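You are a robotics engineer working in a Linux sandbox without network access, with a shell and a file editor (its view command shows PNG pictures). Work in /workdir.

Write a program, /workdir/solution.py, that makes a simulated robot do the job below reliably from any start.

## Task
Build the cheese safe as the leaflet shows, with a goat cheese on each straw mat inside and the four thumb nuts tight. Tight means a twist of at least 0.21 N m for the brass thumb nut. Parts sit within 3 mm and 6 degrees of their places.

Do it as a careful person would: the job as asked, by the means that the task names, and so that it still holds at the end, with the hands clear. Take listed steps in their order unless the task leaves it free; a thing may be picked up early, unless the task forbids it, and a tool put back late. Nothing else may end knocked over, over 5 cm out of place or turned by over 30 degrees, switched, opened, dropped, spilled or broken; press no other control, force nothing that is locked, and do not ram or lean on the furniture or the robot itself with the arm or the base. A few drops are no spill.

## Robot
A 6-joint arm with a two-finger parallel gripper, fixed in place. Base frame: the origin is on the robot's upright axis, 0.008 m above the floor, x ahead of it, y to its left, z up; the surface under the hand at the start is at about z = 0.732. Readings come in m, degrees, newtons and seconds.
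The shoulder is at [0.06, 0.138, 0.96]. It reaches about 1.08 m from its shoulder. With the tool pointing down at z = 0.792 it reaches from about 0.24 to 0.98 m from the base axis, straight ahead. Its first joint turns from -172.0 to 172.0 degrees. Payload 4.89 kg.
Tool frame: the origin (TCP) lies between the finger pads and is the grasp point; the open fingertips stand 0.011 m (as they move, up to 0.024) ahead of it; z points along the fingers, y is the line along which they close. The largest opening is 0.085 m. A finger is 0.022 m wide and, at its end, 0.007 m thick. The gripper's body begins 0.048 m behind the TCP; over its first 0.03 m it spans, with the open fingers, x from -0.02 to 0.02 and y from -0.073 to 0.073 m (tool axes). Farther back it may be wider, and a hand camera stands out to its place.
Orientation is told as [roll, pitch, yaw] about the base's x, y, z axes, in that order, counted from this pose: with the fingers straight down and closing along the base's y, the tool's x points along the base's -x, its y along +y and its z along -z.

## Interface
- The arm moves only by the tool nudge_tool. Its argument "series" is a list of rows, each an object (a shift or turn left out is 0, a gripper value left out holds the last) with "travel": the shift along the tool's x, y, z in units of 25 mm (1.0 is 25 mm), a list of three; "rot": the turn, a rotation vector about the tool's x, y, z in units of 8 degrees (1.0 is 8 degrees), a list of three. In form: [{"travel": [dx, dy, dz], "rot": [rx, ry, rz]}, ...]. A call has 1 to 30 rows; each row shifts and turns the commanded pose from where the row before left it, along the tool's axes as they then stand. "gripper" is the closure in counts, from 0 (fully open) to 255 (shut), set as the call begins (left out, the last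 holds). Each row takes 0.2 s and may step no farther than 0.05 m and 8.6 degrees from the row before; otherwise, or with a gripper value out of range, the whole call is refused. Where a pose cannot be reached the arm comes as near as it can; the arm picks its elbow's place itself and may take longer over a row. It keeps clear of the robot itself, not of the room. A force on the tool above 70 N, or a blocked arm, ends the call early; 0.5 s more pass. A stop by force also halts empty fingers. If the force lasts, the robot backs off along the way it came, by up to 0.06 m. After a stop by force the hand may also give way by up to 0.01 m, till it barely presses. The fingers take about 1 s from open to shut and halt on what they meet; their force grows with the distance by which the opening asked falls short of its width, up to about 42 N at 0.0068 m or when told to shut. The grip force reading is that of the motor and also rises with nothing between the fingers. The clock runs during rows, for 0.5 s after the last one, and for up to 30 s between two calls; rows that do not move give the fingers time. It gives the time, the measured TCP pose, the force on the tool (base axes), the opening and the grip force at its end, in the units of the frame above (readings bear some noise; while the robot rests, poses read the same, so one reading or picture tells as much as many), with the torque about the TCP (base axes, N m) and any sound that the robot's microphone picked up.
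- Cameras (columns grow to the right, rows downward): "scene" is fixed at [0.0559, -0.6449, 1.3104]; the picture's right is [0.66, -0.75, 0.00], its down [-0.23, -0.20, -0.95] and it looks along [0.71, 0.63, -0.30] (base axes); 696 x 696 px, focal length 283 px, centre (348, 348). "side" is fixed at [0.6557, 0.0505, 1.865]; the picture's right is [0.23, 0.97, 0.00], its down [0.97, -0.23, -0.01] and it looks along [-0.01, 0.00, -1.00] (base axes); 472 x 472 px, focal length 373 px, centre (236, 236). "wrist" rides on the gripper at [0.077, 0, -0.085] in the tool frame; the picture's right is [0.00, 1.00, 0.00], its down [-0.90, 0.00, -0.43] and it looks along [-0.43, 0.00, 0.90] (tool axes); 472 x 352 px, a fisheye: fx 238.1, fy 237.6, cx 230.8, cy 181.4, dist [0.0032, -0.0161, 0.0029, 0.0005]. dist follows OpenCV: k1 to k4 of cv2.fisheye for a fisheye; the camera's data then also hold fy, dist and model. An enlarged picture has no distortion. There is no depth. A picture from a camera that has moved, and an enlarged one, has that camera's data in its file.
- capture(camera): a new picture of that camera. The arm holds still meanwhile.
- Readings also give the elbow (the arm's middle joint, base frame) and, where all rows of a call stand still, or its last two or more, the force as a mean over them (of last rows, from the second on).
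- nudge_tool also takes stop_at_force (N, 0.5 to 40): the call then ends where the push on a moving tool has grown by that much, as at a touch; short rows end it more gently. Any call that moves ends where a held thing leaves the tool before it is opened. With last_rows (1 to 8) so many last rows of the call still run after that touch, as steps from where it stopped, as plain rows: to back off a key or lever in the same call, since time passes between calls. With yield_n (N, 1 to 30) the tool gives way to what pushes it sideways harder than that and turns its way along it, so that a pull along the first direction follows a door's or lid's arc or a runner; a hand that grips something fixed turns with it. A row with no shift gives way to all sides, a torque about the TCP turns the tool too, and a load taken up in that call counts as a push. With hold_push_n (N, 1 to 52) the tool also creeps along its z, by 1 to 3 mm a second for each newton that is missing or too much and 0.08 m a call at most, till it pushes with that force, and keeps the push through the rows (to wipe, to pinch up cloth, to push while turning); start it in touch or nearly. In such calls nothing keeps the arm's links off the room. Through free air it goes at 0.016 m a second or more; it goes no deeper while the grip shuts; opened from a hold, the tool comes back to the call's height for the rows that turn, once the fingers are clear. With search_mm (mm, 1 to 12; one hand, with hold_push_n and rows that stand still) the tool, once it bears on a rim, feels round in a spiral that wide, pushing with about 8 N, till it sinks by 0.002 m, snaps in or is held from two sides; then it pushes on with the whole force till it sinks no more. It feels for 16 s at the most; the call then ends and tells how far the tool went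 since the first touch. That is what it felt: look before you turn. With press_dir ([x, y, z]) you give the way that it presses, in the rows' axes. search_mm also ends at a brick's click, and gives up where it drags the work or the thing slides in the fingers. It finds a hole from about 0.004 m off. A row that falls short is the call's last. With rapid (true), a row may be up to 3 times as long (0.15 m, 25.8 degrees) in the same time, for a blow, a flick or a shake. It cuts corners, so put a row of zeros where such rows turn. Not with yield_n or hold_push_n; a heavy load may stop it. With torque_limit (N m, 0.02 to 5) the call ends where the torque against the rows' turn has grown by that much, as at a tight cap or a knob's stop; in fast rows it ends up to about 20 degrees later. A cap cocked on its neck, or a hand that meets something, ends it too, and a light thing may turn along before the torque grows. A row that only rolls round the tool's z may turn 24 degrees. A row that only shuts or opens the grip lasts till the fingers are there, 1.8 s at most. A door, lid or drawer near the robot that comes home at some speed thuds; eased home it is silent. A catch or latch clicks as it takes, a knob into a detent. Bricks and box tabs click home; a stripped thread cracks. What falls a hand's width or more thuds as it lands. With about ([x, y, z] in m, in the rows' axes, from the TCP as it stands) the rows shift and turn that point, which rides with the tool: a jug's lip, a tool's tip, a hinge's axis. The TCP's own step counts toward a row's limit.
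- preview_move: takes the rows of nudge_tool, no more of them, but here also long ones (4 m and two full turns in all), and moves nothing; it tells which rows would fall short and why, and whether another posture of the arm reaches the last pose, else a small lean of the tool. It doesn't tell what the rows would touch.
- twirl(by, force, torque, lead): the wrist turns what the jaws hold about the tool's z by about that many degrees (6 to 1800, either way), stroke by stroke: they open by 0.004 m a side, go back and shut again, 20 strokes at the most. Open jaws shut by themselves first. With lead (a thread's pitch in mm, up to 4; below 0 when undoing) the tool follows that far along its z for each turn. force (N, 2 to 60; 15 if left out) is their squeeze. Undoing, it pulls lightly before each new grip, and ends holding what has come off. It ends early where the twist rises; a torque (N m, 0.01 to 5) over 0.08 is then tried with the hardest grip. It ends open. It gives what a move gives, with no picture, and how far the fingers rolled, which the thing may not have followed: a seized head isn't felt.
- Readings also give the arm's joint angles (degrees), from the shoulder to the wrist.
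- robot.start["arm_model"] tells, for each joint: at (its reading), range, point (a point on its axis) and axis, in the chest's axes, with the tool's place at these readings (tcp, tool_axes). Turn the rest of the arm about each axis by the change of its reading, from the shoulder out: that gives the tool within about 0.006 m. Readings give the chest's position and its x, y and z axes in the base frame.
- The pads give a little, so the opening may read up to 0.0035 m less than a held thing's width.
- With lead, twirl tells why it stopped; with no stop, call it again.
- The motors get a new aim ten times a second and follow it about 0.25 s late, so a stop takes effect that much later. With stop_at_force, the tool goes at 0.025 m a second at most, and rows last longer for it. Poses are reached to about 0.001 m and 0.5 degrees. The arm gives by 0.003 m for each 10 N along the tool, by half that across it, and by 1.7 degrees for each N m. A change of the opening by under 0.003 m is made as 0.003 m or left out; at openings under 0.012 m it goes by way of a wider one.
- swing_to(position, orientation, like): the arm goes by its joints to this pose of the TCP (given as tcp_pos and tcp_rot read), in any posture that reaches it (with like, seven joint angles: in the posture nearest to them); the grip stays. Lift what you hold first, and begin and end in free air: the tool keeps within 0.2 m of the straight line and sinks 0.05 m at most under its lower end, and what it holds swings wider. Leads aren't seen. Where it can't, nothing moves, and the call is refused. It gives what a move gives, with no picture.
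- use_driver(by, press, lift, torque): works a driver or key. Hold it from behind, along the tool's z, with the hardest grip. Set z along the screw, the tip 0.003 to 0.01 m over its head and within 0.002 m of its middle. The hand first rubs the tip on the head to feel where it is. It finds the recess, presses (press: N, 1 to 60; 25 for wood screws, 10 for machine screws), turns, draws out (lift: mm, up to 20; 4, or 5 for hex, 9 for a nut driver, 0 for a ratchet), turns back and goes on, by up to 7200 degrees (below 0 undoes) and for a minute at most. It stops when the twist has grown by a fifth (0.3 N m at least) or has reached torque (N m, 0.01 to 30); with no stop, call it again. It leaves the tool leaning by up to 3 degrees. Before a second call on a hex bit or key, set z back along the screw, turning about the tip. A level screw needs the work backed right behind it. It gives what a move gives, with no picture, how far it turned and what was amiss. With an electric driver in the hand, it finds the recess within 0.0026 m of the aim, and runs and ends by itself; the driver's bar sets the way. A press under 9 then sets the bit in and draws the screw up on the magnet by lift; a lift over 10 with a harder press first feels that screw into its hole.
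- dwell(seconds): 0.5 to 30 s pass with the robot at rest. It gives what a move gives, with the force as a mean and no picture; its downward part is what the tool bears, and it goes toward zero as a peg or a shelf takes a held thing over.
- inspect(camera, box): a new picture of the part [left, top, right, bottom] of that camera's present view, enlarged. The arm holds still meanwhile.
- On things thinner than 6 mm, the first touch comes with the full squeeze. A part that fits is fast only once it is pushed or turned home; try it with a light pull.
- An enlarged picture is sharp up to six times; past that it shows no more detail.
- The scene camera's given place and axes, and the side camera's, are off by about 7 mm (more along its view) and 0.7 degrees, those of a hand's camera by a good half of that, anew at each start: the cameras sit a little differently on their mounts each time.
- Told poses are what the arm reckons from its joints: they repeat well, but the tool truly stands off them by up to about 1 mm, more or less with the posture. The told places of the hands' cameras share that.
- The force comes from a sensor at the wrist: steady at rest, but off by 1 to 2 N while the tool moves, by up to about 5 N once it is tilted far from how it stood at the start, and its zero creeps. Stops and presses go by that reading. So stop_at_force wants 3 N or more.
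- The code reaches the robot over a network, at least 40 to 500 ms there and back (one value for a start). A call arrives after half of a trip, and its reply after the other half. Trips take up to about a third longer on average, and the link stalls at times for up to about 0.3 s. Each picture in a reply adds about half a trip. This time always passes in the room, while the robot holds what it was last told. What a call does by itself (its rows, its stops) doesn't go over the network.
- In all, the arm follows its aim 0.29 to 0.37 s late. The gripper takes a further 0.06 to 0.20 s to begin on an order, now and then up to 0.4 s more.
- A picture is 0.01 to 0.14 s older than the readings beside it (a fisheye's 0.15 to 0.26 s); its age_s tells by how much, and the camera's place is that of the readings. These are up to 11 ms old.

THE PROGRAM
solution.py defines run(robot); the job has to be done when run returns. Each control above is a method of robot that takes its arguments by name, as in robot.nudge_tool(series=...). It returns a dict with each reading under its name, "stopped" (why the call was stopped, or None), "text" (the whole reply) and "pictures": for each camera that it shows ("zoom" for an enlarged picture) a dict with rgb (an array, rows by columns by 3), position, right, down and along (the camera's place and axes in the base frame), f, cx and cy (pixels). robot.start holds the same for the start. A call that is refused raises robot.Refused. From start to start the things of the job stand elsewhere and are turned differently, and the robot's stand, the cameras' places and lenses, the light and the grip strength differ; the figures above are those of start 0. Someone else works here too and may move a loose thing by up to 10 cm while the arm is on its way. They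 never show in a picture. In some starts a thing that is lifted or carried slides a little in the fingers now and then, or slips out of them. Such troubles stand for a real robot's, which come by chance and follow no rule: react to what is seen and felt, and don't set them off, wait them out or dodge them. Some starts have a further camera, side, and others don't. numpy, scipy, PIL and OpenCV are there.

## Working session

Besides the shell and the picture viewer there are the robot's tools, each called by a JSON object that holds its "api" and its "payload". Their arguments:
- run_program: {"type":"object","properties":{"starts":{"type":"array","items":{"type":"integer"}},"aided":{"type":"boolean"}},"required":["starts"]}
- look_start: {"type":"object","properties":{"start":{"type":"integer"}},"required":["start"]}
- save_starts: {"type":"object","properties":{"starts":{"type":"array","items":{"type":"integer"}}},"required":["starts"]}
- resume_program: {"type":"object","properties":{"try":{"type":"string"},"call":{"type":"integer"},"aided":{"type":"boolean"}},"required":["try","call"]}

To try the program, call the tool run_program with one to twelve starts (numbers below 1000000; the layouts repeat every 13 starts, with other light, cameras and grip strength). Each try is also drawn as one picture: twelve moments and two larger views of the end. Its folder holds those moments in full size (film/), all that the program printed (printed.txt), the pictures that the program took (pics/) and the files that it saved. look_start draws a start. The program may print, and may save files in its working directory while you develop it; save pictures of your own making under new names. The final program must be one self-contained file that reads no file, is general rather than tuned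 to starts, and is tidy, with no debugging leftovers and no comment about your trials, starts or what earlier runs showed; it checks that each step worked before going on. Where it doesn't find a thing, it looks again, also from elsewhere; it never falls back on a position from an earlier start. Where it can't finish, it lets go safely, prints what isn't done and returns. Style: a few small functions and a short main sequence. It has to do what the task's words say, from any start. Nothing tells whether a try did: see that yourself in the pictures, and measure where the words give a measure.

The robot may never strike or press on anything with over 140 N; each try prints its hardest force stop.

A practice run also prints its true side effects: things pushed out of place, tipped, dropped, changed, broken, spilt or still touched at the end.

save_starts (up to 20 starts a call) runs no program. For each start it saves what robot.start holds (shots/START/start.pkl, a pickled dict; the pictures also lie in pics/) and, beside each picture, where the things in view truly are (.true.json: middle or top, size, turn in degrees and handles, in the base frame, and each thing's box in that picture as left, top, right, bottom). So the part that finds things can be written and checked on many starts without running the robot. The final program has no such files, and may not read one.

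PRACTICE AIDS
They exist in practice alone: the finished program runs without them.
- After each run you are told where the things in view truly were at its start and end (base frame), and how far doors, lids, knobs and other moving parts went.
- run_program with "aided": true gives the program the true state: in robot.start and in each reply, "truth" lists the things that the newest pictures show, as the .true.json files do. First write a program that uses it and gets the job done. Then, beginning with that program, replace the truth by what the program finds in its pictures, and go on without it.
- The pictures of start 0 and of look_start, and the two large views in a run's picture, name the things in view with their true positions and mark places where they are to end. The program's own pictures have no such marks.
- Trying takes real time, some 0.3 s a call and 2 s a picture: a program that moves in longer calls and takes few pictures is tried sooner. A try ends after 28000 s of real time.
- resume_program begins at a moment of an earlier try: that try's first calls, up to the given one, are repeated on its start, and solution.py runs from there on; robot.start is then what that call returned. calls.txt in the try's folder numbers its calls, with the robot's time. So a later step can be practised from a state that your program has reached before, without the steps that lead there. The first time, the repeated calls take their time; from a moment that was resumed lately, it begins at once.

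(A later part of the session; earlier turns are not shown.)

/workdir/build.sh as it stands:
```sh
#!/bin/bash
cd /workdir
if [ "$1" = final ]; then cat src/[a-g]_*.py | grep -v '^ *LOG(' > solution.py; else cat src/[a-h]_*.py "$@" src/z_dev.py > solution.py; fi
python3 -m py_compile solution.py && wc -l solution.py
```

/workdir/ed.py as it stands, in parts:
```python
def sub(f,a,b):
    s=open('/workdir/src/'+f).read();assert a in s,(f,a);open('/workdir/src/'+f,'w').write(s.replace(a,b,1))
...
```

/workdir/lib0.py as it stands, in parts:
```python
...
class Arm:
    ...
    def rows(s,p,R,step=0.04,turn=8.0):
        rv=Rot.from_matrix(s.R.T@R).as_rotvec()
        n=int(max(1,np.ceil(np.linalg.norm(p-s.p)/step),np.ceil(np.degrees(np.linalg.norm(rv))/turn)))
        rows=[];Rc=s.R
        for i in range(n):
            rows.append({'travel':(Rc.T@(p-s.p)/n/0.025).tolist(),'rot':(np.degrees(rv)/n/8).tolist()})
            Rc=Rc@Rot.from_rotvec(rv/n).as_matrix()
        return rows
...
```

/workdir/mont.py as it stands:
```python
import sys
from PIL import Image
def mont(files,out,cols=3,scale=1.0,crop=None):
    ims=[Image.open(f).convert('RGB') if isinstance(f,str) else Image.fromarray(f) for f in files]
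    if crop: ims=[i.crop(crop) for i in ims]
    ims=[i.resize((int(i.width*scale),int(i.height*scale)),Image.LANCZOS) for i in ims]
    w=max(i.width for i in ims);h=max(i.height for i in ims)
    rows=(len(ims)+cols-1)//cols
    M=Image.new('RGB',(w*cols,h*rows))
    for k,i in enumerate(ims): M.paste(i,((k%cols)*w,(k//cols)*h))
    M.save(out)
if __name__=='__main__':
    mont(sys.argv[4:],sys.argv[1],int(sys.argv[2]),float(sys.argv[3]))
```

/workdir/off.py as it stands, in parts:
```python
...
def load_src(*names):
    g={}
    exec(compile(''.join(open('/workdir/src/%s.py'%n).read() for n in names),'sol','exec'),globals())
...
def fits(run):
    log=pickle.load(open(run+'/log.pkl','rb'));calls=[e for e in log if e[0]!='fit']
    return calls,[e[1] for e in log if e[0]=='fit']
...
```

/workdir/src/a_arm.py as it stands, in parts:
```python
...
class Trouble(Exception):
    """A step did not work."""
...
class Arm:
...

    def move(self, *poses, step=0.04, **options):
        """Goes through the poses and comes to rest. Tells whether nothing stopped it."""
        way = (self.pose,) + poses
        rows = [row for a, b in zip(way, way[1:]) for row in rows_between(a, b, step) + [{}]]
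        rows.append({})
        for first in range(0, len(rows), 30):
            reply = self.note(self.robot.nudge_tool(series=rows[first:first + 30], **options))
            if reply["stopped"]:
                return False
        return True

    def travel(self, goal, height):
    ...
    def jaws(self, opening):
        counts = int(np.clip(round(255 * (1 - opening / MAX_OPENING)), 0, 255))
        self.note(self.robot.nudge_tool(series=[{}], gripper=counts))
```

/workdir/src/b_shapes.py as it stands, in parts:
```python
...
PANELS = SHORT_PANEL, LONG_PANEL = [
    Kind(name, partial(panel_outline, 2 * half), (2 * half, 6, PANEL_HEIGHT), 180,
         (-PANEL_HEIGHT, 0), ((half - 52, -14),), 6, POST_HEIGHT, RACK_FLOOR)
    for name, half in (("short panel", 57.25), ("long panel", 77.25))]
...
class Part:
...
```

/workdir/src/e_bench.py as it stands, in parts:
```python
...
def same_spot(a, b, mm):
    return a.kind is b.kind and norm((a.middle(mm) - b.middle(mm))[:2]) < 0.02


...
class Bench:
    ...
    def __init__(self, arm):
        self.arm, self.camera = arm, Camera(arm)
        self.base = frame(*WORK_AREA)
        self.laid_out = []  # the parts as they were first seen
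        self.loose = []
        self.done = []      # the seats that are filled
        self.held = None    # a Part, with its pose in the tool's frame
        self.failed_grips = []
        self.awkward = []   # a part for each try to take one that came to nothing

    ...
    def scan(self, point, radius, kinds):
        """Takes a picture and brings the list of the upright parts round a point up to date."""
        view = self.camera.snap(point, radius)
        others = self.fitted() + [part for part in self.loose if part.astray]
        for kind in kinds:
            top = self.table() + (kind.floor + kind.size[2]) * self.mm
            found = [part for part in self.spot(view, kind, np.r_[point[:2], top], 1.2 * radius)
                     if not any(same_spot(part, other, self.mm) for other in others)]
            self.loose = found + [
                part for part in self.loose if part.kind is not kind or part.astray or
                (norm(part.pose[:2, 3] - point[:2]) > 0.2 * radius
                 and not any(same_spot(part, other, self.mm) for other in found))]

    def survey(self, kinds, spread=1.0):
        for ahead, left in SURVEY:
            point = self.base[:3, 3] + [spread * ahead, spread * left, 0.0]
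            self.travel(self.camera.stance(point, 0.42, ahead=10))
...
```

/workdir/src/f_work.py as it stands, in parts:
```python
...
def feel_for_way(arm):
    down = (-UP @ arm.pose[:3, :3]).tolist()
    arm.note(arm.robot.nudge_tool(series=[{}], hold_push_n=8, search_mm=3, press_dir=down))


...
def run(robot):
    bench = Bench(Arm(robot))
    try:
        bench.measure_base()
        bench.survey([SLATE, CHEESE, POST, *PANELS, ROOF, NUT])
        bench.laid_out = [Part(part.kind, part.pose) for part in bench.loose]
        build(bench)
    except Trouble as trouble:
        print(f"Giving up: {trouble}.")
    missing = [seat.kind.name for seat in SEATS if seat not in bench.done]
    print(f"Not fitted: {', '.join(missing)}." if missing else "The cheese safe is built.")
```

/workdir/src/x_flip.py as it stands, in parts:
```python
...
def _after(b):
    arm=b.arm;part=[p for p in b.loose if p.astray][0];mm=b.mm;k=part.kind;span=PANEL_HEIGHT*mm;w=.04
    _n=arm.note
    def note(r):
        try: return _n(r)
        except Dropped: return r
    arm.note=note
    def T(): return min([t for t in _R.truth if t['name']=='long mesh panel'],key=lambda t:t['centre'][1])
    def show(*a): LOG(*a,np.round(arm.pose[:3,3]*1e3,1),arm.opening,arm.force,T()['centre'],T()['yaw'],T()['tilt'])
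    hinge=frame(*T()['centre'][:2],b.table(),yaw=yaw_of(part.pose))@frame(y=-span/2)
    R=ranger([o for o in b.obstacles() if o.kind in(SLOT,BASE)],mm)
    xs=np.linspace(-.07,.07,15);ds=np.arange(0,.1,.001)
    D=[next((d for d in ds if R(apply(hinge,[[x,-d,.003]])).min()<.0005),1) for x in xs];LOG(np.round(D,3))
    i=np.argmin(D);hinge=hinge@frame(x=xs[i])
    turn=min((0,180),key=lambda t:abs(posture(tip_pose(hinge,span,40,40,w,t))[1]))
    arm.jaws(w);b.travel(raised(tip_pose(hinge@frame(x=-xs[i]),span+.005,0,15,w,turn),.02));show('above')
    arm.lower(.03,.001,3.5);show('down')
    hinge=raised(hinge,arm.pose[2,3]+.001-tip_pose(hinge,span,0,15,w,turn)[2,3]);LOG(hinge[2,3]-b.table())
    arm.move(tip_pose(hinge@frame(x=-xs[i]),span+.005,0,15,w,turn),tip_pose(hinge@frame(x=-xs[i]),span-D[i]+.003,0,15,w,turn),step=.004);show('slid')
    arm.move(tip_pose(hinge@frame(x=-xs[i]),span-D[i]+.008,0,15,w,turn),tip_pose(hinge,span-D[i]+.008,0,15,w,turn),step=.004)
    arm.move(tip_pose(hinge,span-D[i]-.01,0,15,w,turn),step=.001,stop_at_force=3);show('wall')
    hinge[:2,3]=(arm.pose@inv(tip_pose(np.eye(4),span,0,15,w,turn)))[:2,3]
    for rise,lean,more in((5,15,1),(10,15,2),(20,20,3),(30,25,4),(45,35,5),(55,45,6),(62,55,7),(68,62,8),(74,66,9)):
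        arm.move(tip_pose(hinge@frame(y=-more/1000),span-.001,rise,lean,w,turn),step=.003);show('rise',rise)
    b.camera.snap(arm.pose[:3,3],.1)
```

{"api": "resume_program", "payload": {"try": "026_start1", "call": 456, "aided": true}}

```text
start 1: the program crashed; ended at 919 s after 7 calls; force stops 0; side effects: safe panel2 is still touched; picture: runs/032_start1/film.png
truly, at the start (base frame, m): grooved post middle [0.496, 0.201, 0.798], turned -133.0 degrees; grooved post middle [0.701, 0.247, 0.798], turned -44.0 degrees; grooved post middle [0.649, 0.325, 0.798], turned 151.0 degrees; grooved post middle [0.547, 0.348, 0.798], turned 116.0 degrees; short mesh panel middle [0.824, 0.337, 0.806], turned -129.0 degrees; short mesh panel middle [0.857, 0.31, 0.806], turned -129.0 degrees; long mesh panel middle [0.89, 0.284, 0.806], turned -129.0 degrees; long mesh panel middle [0.923, 0.257, 0.806], turned -129.0 degrees; round goat cheese middle [0.89, 0.094, 0.759], turned 94.0 degrees; round goat cheese middle [0.433, -0.142, 0.759], turned -67.0 degrees; cheese safe roof middle [0.742, -0.191, 0.763], turned 152.0 degrees; brass thumb nut middle [0.478, 0.373, 0.751], turned 109.0 degrees; brass thumb nut middle [0.548, 0.281, 0.751], turned -64.0 degrees; brass thumb nut middle [0.801, 0.029, 0.751], turned -78.0 degrees; brass thumb nut middle [0.448, 0.1, 0.751], turned 158.0 degrees; cheese slate middle [0.545, -0.093, 0.746], turned -103.0 degrees
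truly, at the end (base frame, m): grooved post middle [0.631, 0.196, 0.817], turned -103.0 degrees; grooved post middle [0.759, 0.166, 0.817], turned 171.0 degrees; grooved post middle [0.721, -0.002, 0.817], turned 77.0 degrees; grooved post middle [0.593, 0.028, 0.817], turned -12.0 degrees; short mesh panel middle [0.694, 0.18, 0.816], turned 166.0 degrees; short mesh panel middle [0.657, 0.013, 0.816], turned 166.0 degrees; long mesh panel middle [1.01, 0.413, 0.746], turned -142.0 degrees; long mesh panel middle [0.92, 0.49, 0.806], turned -61.0 degrees; round goat cheese middle [0.667, 0.059, 0.777], turned 178.0 degrees; round goat cheese middle [0.685, 0.134, 0.777], turned -49.0 degrees; cheese safe roof middle [0.742, -0.191, 0.763], turned 152.0 degrees; brass thumb nut middle [0.478, 0.373, 0.751], turned 109.0 degrees; brass thumb nut middle [0.548, 0.281, 0.751], turned -64.0 degrees; brass thumb nut middle [0.801, 0.029, 0.751], turned -78.0 degrees; brass thumb nut middle [0.448, 0.1, 0.751], turned 158.0 degrees; panel stand middle [0.862, 0.464, 0.756], turned -60.0 degrees
Traceback (most recent call last):
  File "solution.py", line 1638, in run
    try: _run(_R)
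         ~~~~^^^^
  File "solution.py", line 1570, in run
    try: globals().get('_after',build)(b)
         ~~~~~~~~~~~~~~~~~~~~~~~~~~~~~^^^
  File "solution.py", line 1595, in _after
    arm.move(tip_pose(hinge@frame(x=-xs[i]),span+.005,0,15,w,turn),tip_pose(hinge@frame(x=-xs[i]),span-D[i]+.003,0,15,w,turn),step=.004);show('slid')
    ~~~~~~~~^^^^^^^^^^^^^^^^^^^^^^^^^^^^^^^^^^^^^^^^^^^^^^^^^^^^^^^^^^^^^^^^^^^^^^^^^^^^^^^^^^^^^^^^^^^^^^^^^^^^^^^^^^^^^^^^^^^^^^^^^^^^
  File "solution.py", line 206, in move
    reply = self.note(self.robot.nudge_tool(series=rows[first:first + 30], **options))
                      ~~~~~~~~~~~~~~~~~~~~~^^^^^^^^^^^^^^^^^^^^^^^^^^^^^^^^^^^^^^^^^^
  File "solution.py", line 1624, in call
    r=getattr(s._r,name)(**kw);s.n+=1
Refused: row 7 steps farther than a row can; nothing moved
```

```bash
cd /workdir; python3 rec.py '032*' -v | cut -c1-160
```

```text
== 032_start1
0 resumed [0.9447, 0.0943, 0.9719] [0.9447, 0.0943, 0.9718]
0 [1 1 1 1 1 1 1 1 1 1 1 1 1 1 1]
2 above [884.1 55.9 792.8] 0.0408 [0.8 0.5 1.1] [904, 97, 0.746] 154.0 90
3 [nudge_tool] STOP ['stopped in row 27: force']
3 down [882.9 55.3 770.4] 0.0408 [1.5 0.3 1.9] [904, 97, 0.746] 154.0 90
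3 -0.0012509418340544975
6 Traceback (most recent call last):
```

```bash
cd /workdir && python3 - <<'EOF'
exec(open('off.py').read());load_src('a_arm','b_shapes','c_camera','d_spot','e_bench')
from collections import Counter
for r in sorted(glob.glob('runs/026*')):
    calls,FS=fits(r);S=[F for F in FS if 'state' in F][0]['state']
    print(r,dict(Counter(n for n,p,a in S['laid_out'])))
EOF
grep 'spot.*panel' runs/026_start1/dev.txt | head -20; python3 mont.py pics/m.png 2 1 runs/026_start1/z028.jpg runs/026_start1/z030.jpg
```

```text
runs/026_start0 {'thumb nut': 4, 'post': 4, 'long panel': 2, 'short panel': 2, 'cheese': 2, 'cheese slate': 1, 'roof': 1}
runs/026_start1 {'thumb nut': 4, 'post': 4, 'long panel': 1, 'short panel': 2, 'cheese': 2, 'cheese slate': 1, 'roof': 1}
runs/026_start3 {'post': 4, 'long panel': 2, 'short panel': 2, 'thumb nut': 4, 'cheese': 2, 'cheese slate': 1, 'roof': 1}
runs/026_start6 {'thumb nut': 4, 'short panel': 2, 'post': 4, 'long panel': 2, 'cheese': 2, 'cheese slate': 1, 'roof': 1}
28/69    spot short panel (856.10 308.95 860.53 | -0.09 0.04 51.18) 0.80 0.78
28/69    spot short panel (823.18 335.57 860.42 | -0.12 0.02 51.16) 0.77 0.79
28/69    spot long panel (889.18 282.11 860.25 | -0.14 0.05 51.18) 0.80 0.94
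210/435    spot short panel (856.76 309.44 860.38 | -0.00 0.01 51.12) 0.83 1.00
210/435    spot short panel (823.72 336.10 860.67 | 0.00 -0.00 51.14) 0.79 1.00
289/586    spot short panel (856.73 309.30 860.68 | 0.00 0.00 51.13) 0.83 1.00
387/751    spot long panel (922.59 256.26 860.13 | -0.04 0.00 51.09) 0.84 0.98
387/751    spot long panel (889.46 282.87 860.53 | 0.00 0.00 51.12) 0.84 1.00
```

View /workdir/pics/m.png

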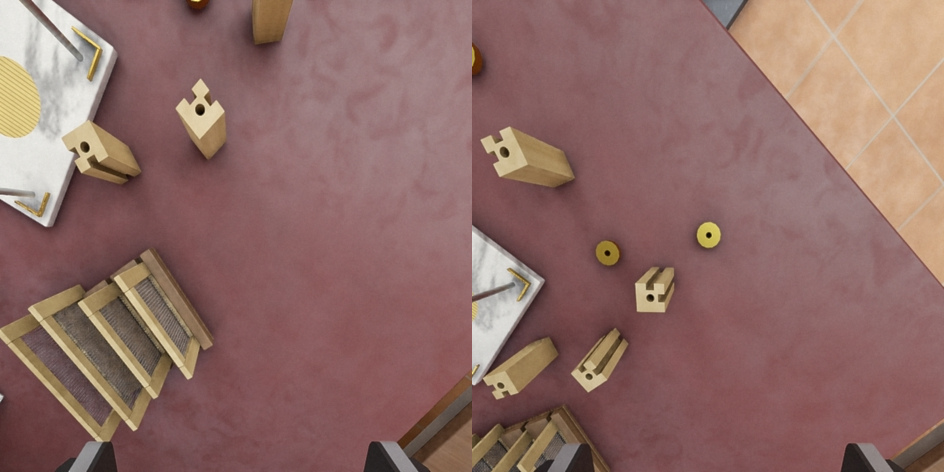

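```bash
cd /workdir && python3 - <<'EOF'
from ed import *
sub('e_bench.py','''                 and not any(same_spot(part, other, self.mm) for other in found))]
''','''                 and not any(same_spot(part, other, self.mm) for other in found))]
            self.laid_out = [Part(kind, part.pose) for part in found] + [
                home for home in self.laid_out
                if not any(same_spot(home, part, self.mm) for part in found)]
''')
sub('e_bench.py',"# the parts as they were first seen","# the parts as they were seen before they were taken")
sub('f_work.py','''        bench.laid_out = [Part(part.kind, part.pose) for part in bench.loose]
''','')
sub('a_arm.py','''    def move(self, *poses''','''    def nudge(self, rows, **options):
        try:
            return self.note(self.robot.nudge_tool(series=rows, **options))
        except self.robot.Refused as refusal:
            raise Trouble(f"a move was refused ({refusal})") from refusal

    def move(self, *poses''')
sub('a_arm.py','''        for first in range(0, len(rows), 30):
            reply = self.note(self.robot.nudge_tool(series=rows[first:first + 30], **options))
            if reply["stopped"]:
                return False
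        return True
''','''        return not any(self.nudge(rows[first:first + 30], **options)["stopped"]
                       for first in range(0, len(rows), 30))
''')
sub('a_arm.py','self.note(self.robot.nudge_tool(series=[{}], gripper=counts))','self.nudge([{}], gripper=counts)')
sub('f_work.py','arm.note(arm.robot.nudge_tool(series=[{}], hold_push_n=8, search_mm=3, press_dir=down))','arm.nudge([{}], hold_push_n=8, search_mm=3, press_dir=down)')
sub('x_flip.py','    _n=arm.note','    b.laid_out+=[p for p in b.loose if p.kind in PANELS and not p.astray]\n    _n=arm.note')
sub('x_flip.py','    i=np.argmin(D);','    i=np.argmin(D);assert D[i]<1;')
EOF
./build.sh src/x_state.py src/x_flip.py
```

```text
1671 solution.py
```

{"api": "resume_program", "payload": {"try": "026_start1", "call": 456, "aided": true}}

```text
start 1: the program crashed; ended at 885 s after 0 calls; force stops 0; side effects: none; picture: runs/033_start1/film.png
truly, at the start (base frame, m): grooved post middle [0.496, 0.201, 0.798], turned -133.0 degrees; grooved post middle [0.701, 0.247, 0.798], turned -44.0 degrees; grooved post middle [0.649, 0.325, 0.798], turned 151.0 degrees; grooved post middle [0.547, 0.348, 0.798], turned 116.0 degrees; short mesh panel middle [0.824, 0.337, 0.806], turned -129.0 degrees; short mesh panel middle [0.857, 0.31, 0.806], turned -129.0 degrees; long mesh panel middle [0.89, 0.284, 0.806], turned -129.0 degrees; long mesh panel middle [0.923, 0.257, 0.806], turned -129.0 degrees; round goat cheese middle [0.89, 0.094, 0.759], turned 94.0 degrees; round goat cheese middle [0.433, -0.142, 0.759], turned -67.0 degrees; cheese safe roof middle [0.742, -0.191, 0.763], turned 152.0 degrees; brass thumb nut middle [0.478, 0.373, 0.751], turned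 109.0 degrees; brass thumb nut middle [0.548, 0.281, 0.751], turned -64.0 degrees; brass thumb nut middle [0.801, 0.029, 0.751], turned -78.0 degrees; brass thumb nut middle [0.448, 0.1, 0.751], turned 158.0 degrees; cheese slate middle [0.545, -0.093, 0.746], turned -103.0 degrees
truly, at the end (base frame, m): grooved post middle [0.631, 0.196, 0.817], turned -103.0 degrees; grooved post middle [0.759, 0.166, 0.817], turned 171.0 degrees; grooved post middle [0.721, -0.002, 0.817], turned 77.0 degrees; grooved post middle [0.593, 0.028, 0.817], turned -12.0 degrees; short mesh panel middle [0.694, 0.18, 0.816], turned 166.0 degrees; short mesh panel middle [0.657, 0.013, 0.816], turned 166.0 degrees; long mesh panel middle [0.904, 0.097, 0.746], turned 154.0 degrees; long mesh panel middle [0.923, 0.257, 0.806], turned -129.0 degrees; round goat cheese middle [0.667, 0.059, 0.777], turned 178.0 degrees; round goat cheese middle [0.685, 0.134, 0.777], turned -49.0 degrees; cheese safe roof middle [0.742, -0.191, 0.763], turned 152.0 degrees; brass thumb nut middle [0.478, 0.373, 0.751], turned 109.0 degrees; brass thumb nut middle [0.548, 0.281, 0.751], turned -64.0 degrees; brass thumb nut middle [0.801, 0.029, 0.751], turned -78.0 degrees; brass thumb nut middle [0.448, 0.1, 0.751], turned 158.0 degrees; leaflet middle [1.046, -0.083, 0.876], turned -111.0 degrees
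Traceback (most recent call last):
  File "solution.py", line 1644, in run
    try: _run(_R)
         ~~~~^^^^
  File "solution.py", line 1575, in run
    try: globals().get('_after',build)(b)
         ~~~~~~~~~~~~~~~~~~~~~~~~~~~~~^^^
  File "solution.py", line 1596, in _after
    i=np.argmin(D);assert D[i]<1;hinge=hinge@frame(x=xs[i])
                          ^^^^^^
AssertionError
```

```bash
cd /workdir; python3 rec.py '033*' -v | cut -c1-160
```

```text
== 033_start1
0 resumed [0.9447, 0.0943, 0.9719] [0.9447, 0.0943, 0.9718]
0 [1 1 1 1 1 1 1 1 1 1 1 1 1 1 1]
0 Traceback (most recent call last):
AssertionError
```

```bash
cd /workdir && ls && cat build.sh && wc -l src/*.py && ls runs 2>/dev/null | tail -5
```

```text
__pycache__
ba0.py
build.sh
drops.py
ed.py
lay.py
lib0.py
meas.py
meas2.py
meas3.py
mkres.py
mont.py
off.py
ov.py
ovc.py
pics
rec.py
rec.sh
runs
shots
show.sh
solution.py
src
src_v1
src_v2
src_v3
start0
t_base.py
t_dm.py
t_dn.py
t_ex.py
t_fall.py
t_hit.py
t_plan.py
t_plan2.py
t_plan3.py
t_q.py
t_q2.py
t_q3.py
t_r.py
t_rod.py
t_s.py
t_s2.py
t_sl.py
t_spot.py
vis0.py
x9.pkl
#!/bin/bash
cd /workdir
if [ "$1" = final ]; then cat src/[a-g]_*.py | grep -v '^ *LOG(' > solution.py; else cat src/[a-h]_*.py "$@" src/z_dev.py > solution.py; fi
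python3 -m py_compile solution.py && wc -l solution.py
   239 src/a_arm.py
   234 src/b_shapes.py
   162 src/c_camera.py
   144 src/d_spot.py
    21 src/dev_head.py
   297 src/e_bench.py
   484 src/f_work.py
     2 src/h_all.py
   392 src/old_core.py
     1 src/x_cfg.py
    29 src/x_drop.py
    30 src/x_flip.py
    10 src/x_hand.py
    11 src/x_mesh.py
    20 src/x_panel.py
    22 src/x_probe.py
    18 src/x_q.py
    18 src/x_slip.py
    15 src/x_state.py
    23 src/x_survey.py
    64 src/z_dev.py
  2236 total
029_start1
030_start1
031_start1
032_start1
033_start1
```

```bash
cd /workdir && cat src/a_arm.py src/b_shapes.py
```

```text
"""Builds the cheese safe: cheeses, posts, short panels, long panels, roof, thumb nuts.

Everything is measured in enlarged pictures of the wrist camera, by fitting the parts' outlines
to their edges. Poses are 4 x 4 frames in metres. A part's frame lies in the middle of its top
face. Shapes are given in kit millimetres, whose true length is measured on the base.
"""
from dataclasses import dataclass
from functools import lru_cache, partial
from itertools import product
from typing import Callable

import cv2
import numpy as np
from scipy import ndimage
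from scipy.spatial import ConvexHull
from scipy.spatial.transform import Rotation


class Trouble(Exception):
    """A step did not work."""


class Dropped(Trouble):
    """What the hand held has left it."""


class Lost(Trouble):
    """A thing was looked for everywhere, in vain."""


# ---------------------------------------------------------------- frames

UP = np.array([0.0, 0.0, 1.0])
FINGERS_DOWN = np.diag([-1.0, 1.0, -1.0, 1.0])
norm, inv = np.linalg.norm, np.linalg.inv


def frame(x=0.0, y=0.0, z=0.0, roll=0.0, pitch=0.0, yaw=0.0):
    pose = np.eye(4)
    pose[:3, :3] = Rotation.from_euler("xyz", [roll, pitch, yaw], degrees=True).as_matrix()
    pose[:3, 3] = x, y, z
    return pose


def twist(shift, rotvec):
    pose = np.eye(4)
    pose[:3, :3] = cv2.Rodrigues(np.array(rotvec, float))[0]
    pose[:3, 3] = shift
    return pose


def apply(pose, points):
    return np.asarray(points) @ pose[:3, :3].T + pose[:3, 3]


def unit(v):
    return v / (norm(v, axis=-1, keepdims=True) + 1e-12)


def raised(pose, height):
    return frame(z=height) @ pose


def yaw_of(pose):
    return np.degrees(np.arctan2(pose[1, 0], pose[0, 0]))


def turn_between(a, b):
    """The rotation vector from pose a to pose b, in a's axes and in degrees."""
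    return Rotation.from_matrix(a[:3, :3].T @ b[:3, :3]).as_rotvec(degrees=True)


def gap(a, b):
    return norm(a[:3, 3] - b[:3, 3])


def level_gap(a, b):
    return norm(a[:2, 3] - b[:2, 3])


def lean_of(pose):
    return np.degrees(np.arccos(min(1.0, abs(pose[2, 2]))))


# ---------------------------------------------------------------- the arm

SHOULDER = np.array([0.06, 0.0, 0.96])
HAND_LENGTH, WRIST_LINK, WRIST_SIDE = 0.2423, 0.1, 0.1327
MAX_STRETCH, MAX_ROLL = 0.808, 165.0
MAX_OPENING = 0.085


def wrist_axes(position, axis):
    """The tool's axes with the last joint at zero, and the places of the three wrist joints."""
    wrist = position - HAND_LENGTH * axis
    x, y, _ = wrist - SHOULDER
    pan = np.arctan2(y, x) - np.arcsin(min(1.0, WRIST_SIDE / np.hypot(x, y)))
    side = np.array([-np.sin(pan), np.cos(pan), 0.0])
    link = unit(np.cross(axis, side))
    joints = np.cumsum([wrist, -WRIST_LINK * link, -WRIST_SIDE * side], axis=0)
    return np.c_[-link, np.cross(link, axis), axis], joints


def posture(pose):
    """The arm's stretch (m) and the angle of its last joint (degrees) at a tool pose."""
    axes, joints = wrist_axes(pose[:3, 3], pose[:3, 2])
    x, y, _ = pose[:3, 0] @ axes
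    return norm(joints[2] - SHOULDER), np.degrees(np.arctan2(y, x))


def tool_pose(position, axis=-UP, roll=0.0):
    pose = frame(*position)
    pose[:3, :3] = wrist_axes(pose[:3, 3], axis)[0]
    return pose @ frame(yaw=roll)


def reachable(pose):
    stretch, roll = posture(pose)
    joints = wrist_axes(pose[:3, 3], pose[:3, 2])[1]
    sideways = abs(unit(joints[1] - joints[2]) @ pose[:3, 2])
    return 0.2 < stretch <= MAX_STRETCH and abs(roll) <= MAX_ROLL and sideways < 0.93


def within_reach(pose, pivot=None):
    """The pose, leant about a pivot as far as the arm needs in order to reach it."""
    pivot = pose[:3, 3] if pivot is None else pivot
    lean = twist(pivot, 0.01 * unit(np.cross(pivot - SHOULDER, UP))) @ frame(*-pivot)
    for _ in range(90):
        if posture(pose)[0] <= MAX_STRETCH + 0.003:
            break
        pose = lean @ pose
    return pose


def way_between(a, b, count):
    """Poses on a straight line along which the last joint turns evenly, clear of its ends."""
    rolls = np.linspace(posture(a)[1], posture(b)[1], count + 1)
    way = [within_reach(tool_pose(mix[:3, 3], unit(mix[:3, 2]), roll))
           for mix, roll in zip(np.linspace(a, b, count + 1), rolls)]
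    return [a] + way[1:-1] + [b]


def rows_between(a, b, step):
    """The rows from pose to pose. They sink slowly, so that nothing can be struck hard."""
    roll = abs(posture(b)[1] - posture(a)[1])
    count = int(max(gap(a, b) / step, (a[2, 3] - b[2, 3]) / 0.018, roll / 12)) + 1
    while True:
        way = way_between(a, b, count)
        rows = [{"travel": ((inv(p) @ q)[:3, 3] / 0.025).tolist(),
                 "rot": (turn_between(p, q) / 8).tolist()} for p, q in zip(way, way[1:])]
        if max(norm(row["rot"]) for row in rows) <= 1.05 or count > 200:
            return rows
        count += 1 + count // 8


def backed(tool, distance):
    """The tool drawn off along its pads, as nearly upward as may be."""
    way = unit(UP - tool[2, 1] * tool[:3, 1] - 0.2 * tool[:3, 2])
    return frame(*distance * way) @ tool


def fingertip(opening):
    """How far the fingertips stand ahead of the TCP."""
    return np.sqrt(0.0572 ** 2 - (opening / 2 - 0.006) ** 2) - 0.033


@lru_cache
def hand_balls(opening):
    """Balls (centre, radius) that fill the fingers, knuckles, palm, body, cable box and camera."""
    tip, pad = 1000 * fingertip(opening), 500 * opening
    blocks = (((-7.5, -2.5, 2.5, 7.5), (pad + 3.5,), tip - np.arange(3.5, 40, 5), 3.7),
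              ((-7, 7), (pad + 12,), (tip - 45,), 13), ((-7, 7), (33 + pad / 1.4,), (-72, -55), 14),
              ((0,), (0, 22), (-68, -90), 22), ((0,), (0,), (-120, -150, -180), 42),
              ((-45,), (8,), (-93, -112), 16), ((58, 83), (0,), (-100,), 22))
    return np.array([(x, side * y, z, radius) for *grid, radius in blocks
                     for x, y, z in product(*grid) for side in (1, -1)]) / 1000


def arm_balls(tool, opening):
    """The centres and radii of balls that fill the hand and the wrist at a pose."""
    hand, joints = hand_balls(opening), wrist_axes(tool[:3, 3], tool[:3, 2])[1]
    return np.r_[apply(tool, hand[:, :3]), joints], np.r_[hand[:, 3], [0.065] * 3]


class Arm:
    """Moves the tool and keeps the newest readings."""

    def __init__(self, robot):
        self.robot = robot
        self.note(robot.start)

    def note(self, reply):
        self.pose = frame(*reply["tcp_pos"], *reply["tcp_rot"]) @ FINGERS_DOWN
        self.force, self.moment = np.array(reply["force"]), np.array(reply["moment"])
        self.opening, self.squeeze = reply["grip_width"], reply["gripper_force"]
        if "left the tool" in (reply.get("stopped") or ""):
            raise Dropped("a part slipped out of the fingers")
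        return reply

    def nudge(self, rows, **options):
        try:
            return self.note(self.robot.nudge_tool(series=rows, **options))
        except self.robot.Refused as refusal:
            raise Trouble(f"a move was refused ({refusal})") from refusal

    def move(self, *poses, step=0.04, **options):
        """Goes through the poses and comes to rest. Tells whether nothing stopped it."""
        way = (self.pose,) + poses
        rows = [row for a, b in zip(way, way[1:]) for row in rows_between(a, b, step) + [{}]]
        rows.append({})
        return not any(self.nudge(rows[first:first + 30], **options)["stopped"]
                       for first in range(0, len(rows), 30))

    def travel(self, goal, height):
        """Goes to a pose by way of the free air above a height."""
        ends = [within_reach(raised(p, max(0.0, height - p[2, 3]))) for p in (self.pose, goal)]
        if not self.move(*ends, goal) or gap(self.pose, goal) > 0.02:
            raise Trouble("the arm was stopped on its way")

    def edge_toward(self, goal, tip):
        """A damped step that brings a point of the tool's frame toward its place at the goal.

        The joints stick and slip, so the tool's lean is left as it is."""
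        here, there = apply(self.pose, tip), apply(goal, tip)
        yaw = self.pose[2, :3] @ turn_between(self.pose, goal)
        aim = here + (there - here) * [0.7, 0.7, 1.0]
        self.move(frame(*aim, yaw=0.7 * yaw) @ frame(*-here) @ self.pose, step=0.003)

    def lower(self, depth, step, force):
        """Feels its way straight down. Tells whether it got there without a touch."""
        before = self.force[2]
        free = self.move(raised(self.pose, -depth), step=step, stop_at_force=force)
        return free and self.force[2] - before < force

    def jaws(self, opening):
        counts = int(np.clip(round(255 * (1 - opening / MAX_OPENING)), 0, 255))
        self.nudge([{}], gripper=counts)


# ---------------------------------------------------------------- the parts' shapes
# An outline is an array of edge points with their tangents, as seen from a point `eye`.
# The tangents keep the part on their left.

CORNERS = np.array([[1, 1], [-1, 1], [-1, -1], [1, -1]])
RODS = CORNERS * [85.0, 65.0]
SLAB, ROD_TOP, MAT_X, MAT_RADIUS = 18.0, 129.5, 38.0, 30.9
POST_HEIGHT, PANEL_HEIGHT, BAR, RACK_FLOOR, ROOF_THICKNESS = 110.0, 109.0, 15.0, 8.0, 10.0
ROOF_TOP = POST_HEIGHT + ROOF_THICKNESS
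POST_SECTION = np.array([[-13, -13], [13, -13], [13, -3.65], [7, -3.65], [7, 3.65], [13, 3.65],
                         [13, 13], [3.65, 13], [3.65, 7], [-3.65, 7], [-3.65, 13], [-13, 13]])
CHEESE_RINGS = (0, 21.0), (-2.5, 23.4), (-16, 25.15), (-29.5, 23.4), (-32, 21.0)


def circle(centre, radius, count=32):
    """A disc's edge or, with a radius below zero, a hole's."""
    angle = np.linspace(0, 2 * np.pi, count, endpoint=False)
    out = np.c_[np.cos(angle), np.sin(angle), np.zeros(count)]
    return np.c_[centre + radius * out, np.cross(UP, out)]


def line(a, b, count=8):
    along = np.subtract(b, a)
    shares = np.arange(1, count + 1)[:, None] / (count + 1)
    return np.hstack([a + shares * along, 0 * shares + unit(along)])


def sides(corners):
    return zip(corners, np.roll(corners, -1, axis=0))


def rounded(edges, radius, eye):
    """The silhouette of round bars that run along the edges."""
    out = unit(np.cross(edges[:, 3:], eye - edges[:, :3]))
    return np.c_[edges[:, :3] + radius * out, edges[:, 3:]]


def facing(edges, eye):
    """How squarely the wall under each level edge faces the eye, from -1 to 1."""
    return (unit(eye - edges[:, :3]) * np.cross(edges[:, 3:], UP)).sum(1)


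def prism(corners, top, foot, eye):
    """The end of an upright prism that faces the eye, and the outer walls that do."""
    edges, grazing = [], 0.08 * norm(eye - foot * UP)
    count = int(top - foot) // (12 if norm(eye[:2]) < 2 * abs(eye[2]) else 6)
    for a, b in sides(corners):
        out = unit(np.array([b[1] - a[1], a[0] - b[0]]))
        outer = ((corners - a) @ out < 0.01).all()
        shown = outer and (eye[:2] - a) @ out > grazing
        for z, rise in ((top, eye[2] - top), (foot, foot - eye[2])):
            if shown or rise > 2 * grazing:
                edges.append(line([*a, z], [*b, z], int(1.7 * np.sqrt(norm(b - a)))))
        if shown:
            edges += [line([*c, top], [*c, foot], count) for c in (a, b)]
    return np.vstack(edges)


def bore(radius, foot, eye):
    """The mouth of a hole along z, if the eye looks into one."""
    return [circle(z * UP, -radius, 20) for z, way in ((0, 1), (foot, -1))
            if way * unit(eye - z * UP)[2] > 0.5]


def drum(radius, top, foot, eye):
    """The rims and flanks of a drum. Seen end on, only the near rim counts."""
    oblique = norm(eye[:2]) > 0.5 * norm(eye)
    edges = [rounded(line(a * UP, b * UP, int(top - foot) // 2), radius, eye)
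             for a, b in ((top, foot), (foot, top)) if oblique]
    for z, shown in ((top, eye[2] > top), (foot, eye[2] < foot)):
        rim = circle(z * UP, radius, int(3.3 * radius))
        edges.append(rim[shown | oblique & (facing(rim, eye) > 0)])
    return np.vstack(edges)


def slab_outline(eye):
    rim = np.vstack([line([*a, -2], [*b, -2], 40) for a, b in sides(CORNERS * [106, 86])])
    return rounded(rim[facing(rim, eye) < -0.01], 2.0, eye)


def slab_and_mats(eye):
    mats = [circle([x, 0, 0], -MAT_RADIUS, 48) for x in (-MAT_X, MAT_X)]
    return np.vstack([slab_outline(eye)] + mats)


def base_outline(eye):
    rods = [rounded(line([*rod, a], [*rod, b]), 2.85, eye)
            for rod in RODS for a, b in ((20, 120), (120, 20))]
    return np.vstack([slab_and_mats(eye)] + rods)


def rod_outline(eye):
    """The bevelled tip of a rod, from above."""
    rim = circle([0, 0, -1], 3.0, 36)
    return np.vstack([circle([0, 0, 0], 2.0, 36), rim[facing(rim, eye) < 0.03]])


def cheese_outline(eye):
    rings = np.vstack([circle([0, 0, z], radius, 64)[:, :3] for z, radius in CHEESE_RINGS])
    ahead = unit(-eye)
    right = unit(np.cross(ahead, np.eye(3)[np.argmin(abs(ahead))]))
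    rays = (rings - eye) @ np.c_[right, np.cross(right, ahead), ahead]
    hull = ConvexHull(rays[:, :2] / rays[:, 2:])
    loop = np.r_[hull.vertices, hull.vertices[0]]
    run = np.r_[0, np.cumsum(norm(np.diff(hull.points[loop], axis=0), axis=1))]
    share, index = np.modf(np.interp(np.arange(64) / 64 * run[-1], run, np.arange(len(run))))
    starts, ends = rings[loop[index.astype(int)]], rings[loop[index.astype(int) + 1]]
    return np.c_[starts + share[:, None] * (ends - starts), unit(ends - starts)]


def post_outline(eye):
    return np.vstack([prism(POST_SECTION, 0, -POST_HEIGHT, eye), *bore(3.62, -POST_HEIGHT, eye)])


def panel_outline(length, eye):
    """The frame and, where the eye looks well onto its face, the window in it."""
    edges = [prism(CORNERS * [length / 2, 3.0], 0, -PANEL_HEIGHT, eye)]
    middle, face = -PANEL_HEIGHT / 2 * UP, np.array([0, np.sign(eye[1]), 0])
    if unit(eye - middle) @ face > 0.4:
        halves = [[face[1] * (length / 2 - BAR), 0, 0], [0, 0, PANEL_HEIGHT / 2 - BAR]]
        for a, b in sides(middle + CORNERS @ halves):
            hidden = (eye - a) @ (2 * middle - a - b) < 0
            edges.append(line(a + 3 * hidden * face, b + 3 * hidden * face, 12))
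    return np.vstack(edges)


def roof_outline(eye):
    return np.vstack([prism(CORNERS * [104, 84], 0, -ROOF_THICKNESS, eye)]
                     + [circle([*rod, 0], -3.9, 12) for rod in RODS])


def nut_outline(eye):
    """The head, the boss where it shows beside it, and the bore where the eye looks into it."""
    boss = drum(8.5, -12, -17, eye)
    rays = eye - boss[:, :3]
    beside_head = boss[:, :2] + rays[:, :2] * (-12 - boss[:, 2:3]) / (rays[:, 2:] + 1e-9)
    return np.vstack([drum(12.85, 0, -12, eye), boss[norm(beside_head, axis=1) > 12.85],
                      *bore(3.3, -17, eye)])


def slate_outline(eye):
    return prism(CORNERS * [80, 39], 0, -7, eye)


@dataclass(frozen=True)
class Kind:
    name: str
    outline: Callable
    size: tuple
    symmetry: int               # it looks the same after so many degrees about its z
    flip: tuple = ()            # z and yaw of the frame from which it is gripped upside down
    pinches: tuple = ()         # where to grip it, best first: how far toward the camera, and z
    width: float = 0.0          # between the pads
    entry: float = 0.0          # how high above its place it meets its rod or grooves
    floor: float = 0.0          # how high above the table it is laid out
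    tint: tuple = (-1, 3, -1)   # a mix of red, green and blue in which it outshines the table


ROUND = 30
BASE = Kind("base", slab_and_mats, (216, 176, SLAB), 180, tint=(0, 0, 1))
ROD = Kind("rod", rod_outline, (6, 6, ROD_TOP), ROUND)
HANDLE = Kind("roof handle", None, (80, 14, 30), 180)
SLOT = Kind("slot of the panel stand", None, (130, 40, 26), 180)
SLATE = Kind("cheese slate", slate_outline, (168, 86, 7), 180, tint=(-2, 0, 1))
CHEESE = Kind("cheese", cheese_outline, (50.3, 50.3, 32), ROUND, (-32, 0), ((0, -12),), 50.3)
POST = Kind("post", post_outline, (26, 26, POST_HEIGHT), 360, (-POST_HEIGHT, 90),
            ((0, -20), (0, -6), (0, -37), (0, -55)), 26, ROD_TOP)
PANELS = SHORT_PANEL, LONG_PANEL = [
    Kind(name, partial(panel_outline, 2 * half), (2 * half, 6, PANEL_HEIGHT), 180,
         (-PANEL_HEIGHT, 0), ((half - 52, -14),), 6, POST_HEIGHT, RACK_FLOOR)
    for name, half in (("short panel", 57.25), ("long panel", 77.25))]
ROOF = Kind("roof", roof_outline, (208, 168, ROOF_THICKNESS), 180, (), ((0, 18),), 13.5,
            ROD_TOP - POST_HEIGHT)
NUT = Kind("thumb nut", nut_outline, (25.7, 25.7, 17), ROUND, (-12, 0), ((0, 0), (0, -6)), 25.4,
           ROD_TOP - ROOF_TOP)


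@dataclass(eq=False)
class Part:
    kind: Kind
    pose: np.ndarray
    astray: bool = False    # it does not stand the way that parts are laid out

    def corners(self, mm):
        box = np.array(list(product((-0.5, 0.5), (-0.5, 0.5), (0, -1))))
        return apply(self.pose, box * self.kind.size * mm)

    def middle(self, mm):
        return self.corners(mm).mean(0)

    def top(self, mm):
        return self.corners(mm)[:, 2].max()


def either_end(kind, mm):
    """A part's own frame and, if it may lie upside down, the frame of its other end."""
    if not kind.flip:
        return [np.eye(4)]
    return [np.eye(4), frame(z=kind.flip[0] * mm, roll=180, yaw=kind.flip[1])]


def ranger(parts, mm):
    """A function that tells how far each of some points is from each part's box or drum."""
    halves = np.reshape([part.kind.size for part in parts], (-1, 1, 3)) * mm / 2
    middles = np.reshape([part.middle(mm) for part in parts], (-1, 1, 3))
    axes = np.reshape([part.pose[:3, :3] for part in parts], (-1, 3, 3))
    drums = [part.kind.symmetry == ROUND for part in parts]

    def ranges(points):
        local = abs((points - middles) @ axes)
        local[drums, :, :2] = norm(local[drums, :, :2], axis=2, keepdims=True) * [1, 0]
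        return norm(np.maximum(local - halves, 0), axis=2)

    return ranges


@dataclass
class Seat:
    """Where a part belongs on the base (x, y, z, yaw), and the corners that it is set by."""
    kind: Kind
    place: tuple
    corners: tuple


POST_SEATS = [Seat(POST, (*RODS[k], POST_HEIGHT, 180 + 90 * k), (k - 2, k)) for k in range(4)]
ROOF_SEAT = Seat(ROOF, (0, 0, ROOF_TOP), (0, 1, 2, 3))
SEATS = ([Seat(CHEESE, (side * MAT_X, 0, CHEESE.size[2] + 1), (0, 2)) for side in (1, -1)]
         + POST_SEATS
         + [Seat(kind, (*(RODS[k] + RODS[k - 1]) / 2, PANEL_HEIGHT, 90 + 90 * k), (k - 1, k))
            for kind, k in ((SHORT_PANEL, 0), (SHORT_PANEL, 2), (LONG_PANEL, 1), (LONG_PANEL, 3))]
         + [ROOF_SEAT]
         + [Seat(NUT, (*RODS[k], ROOF_TOP + NUT.size[2]), (k,)) for k in range(4)])
```

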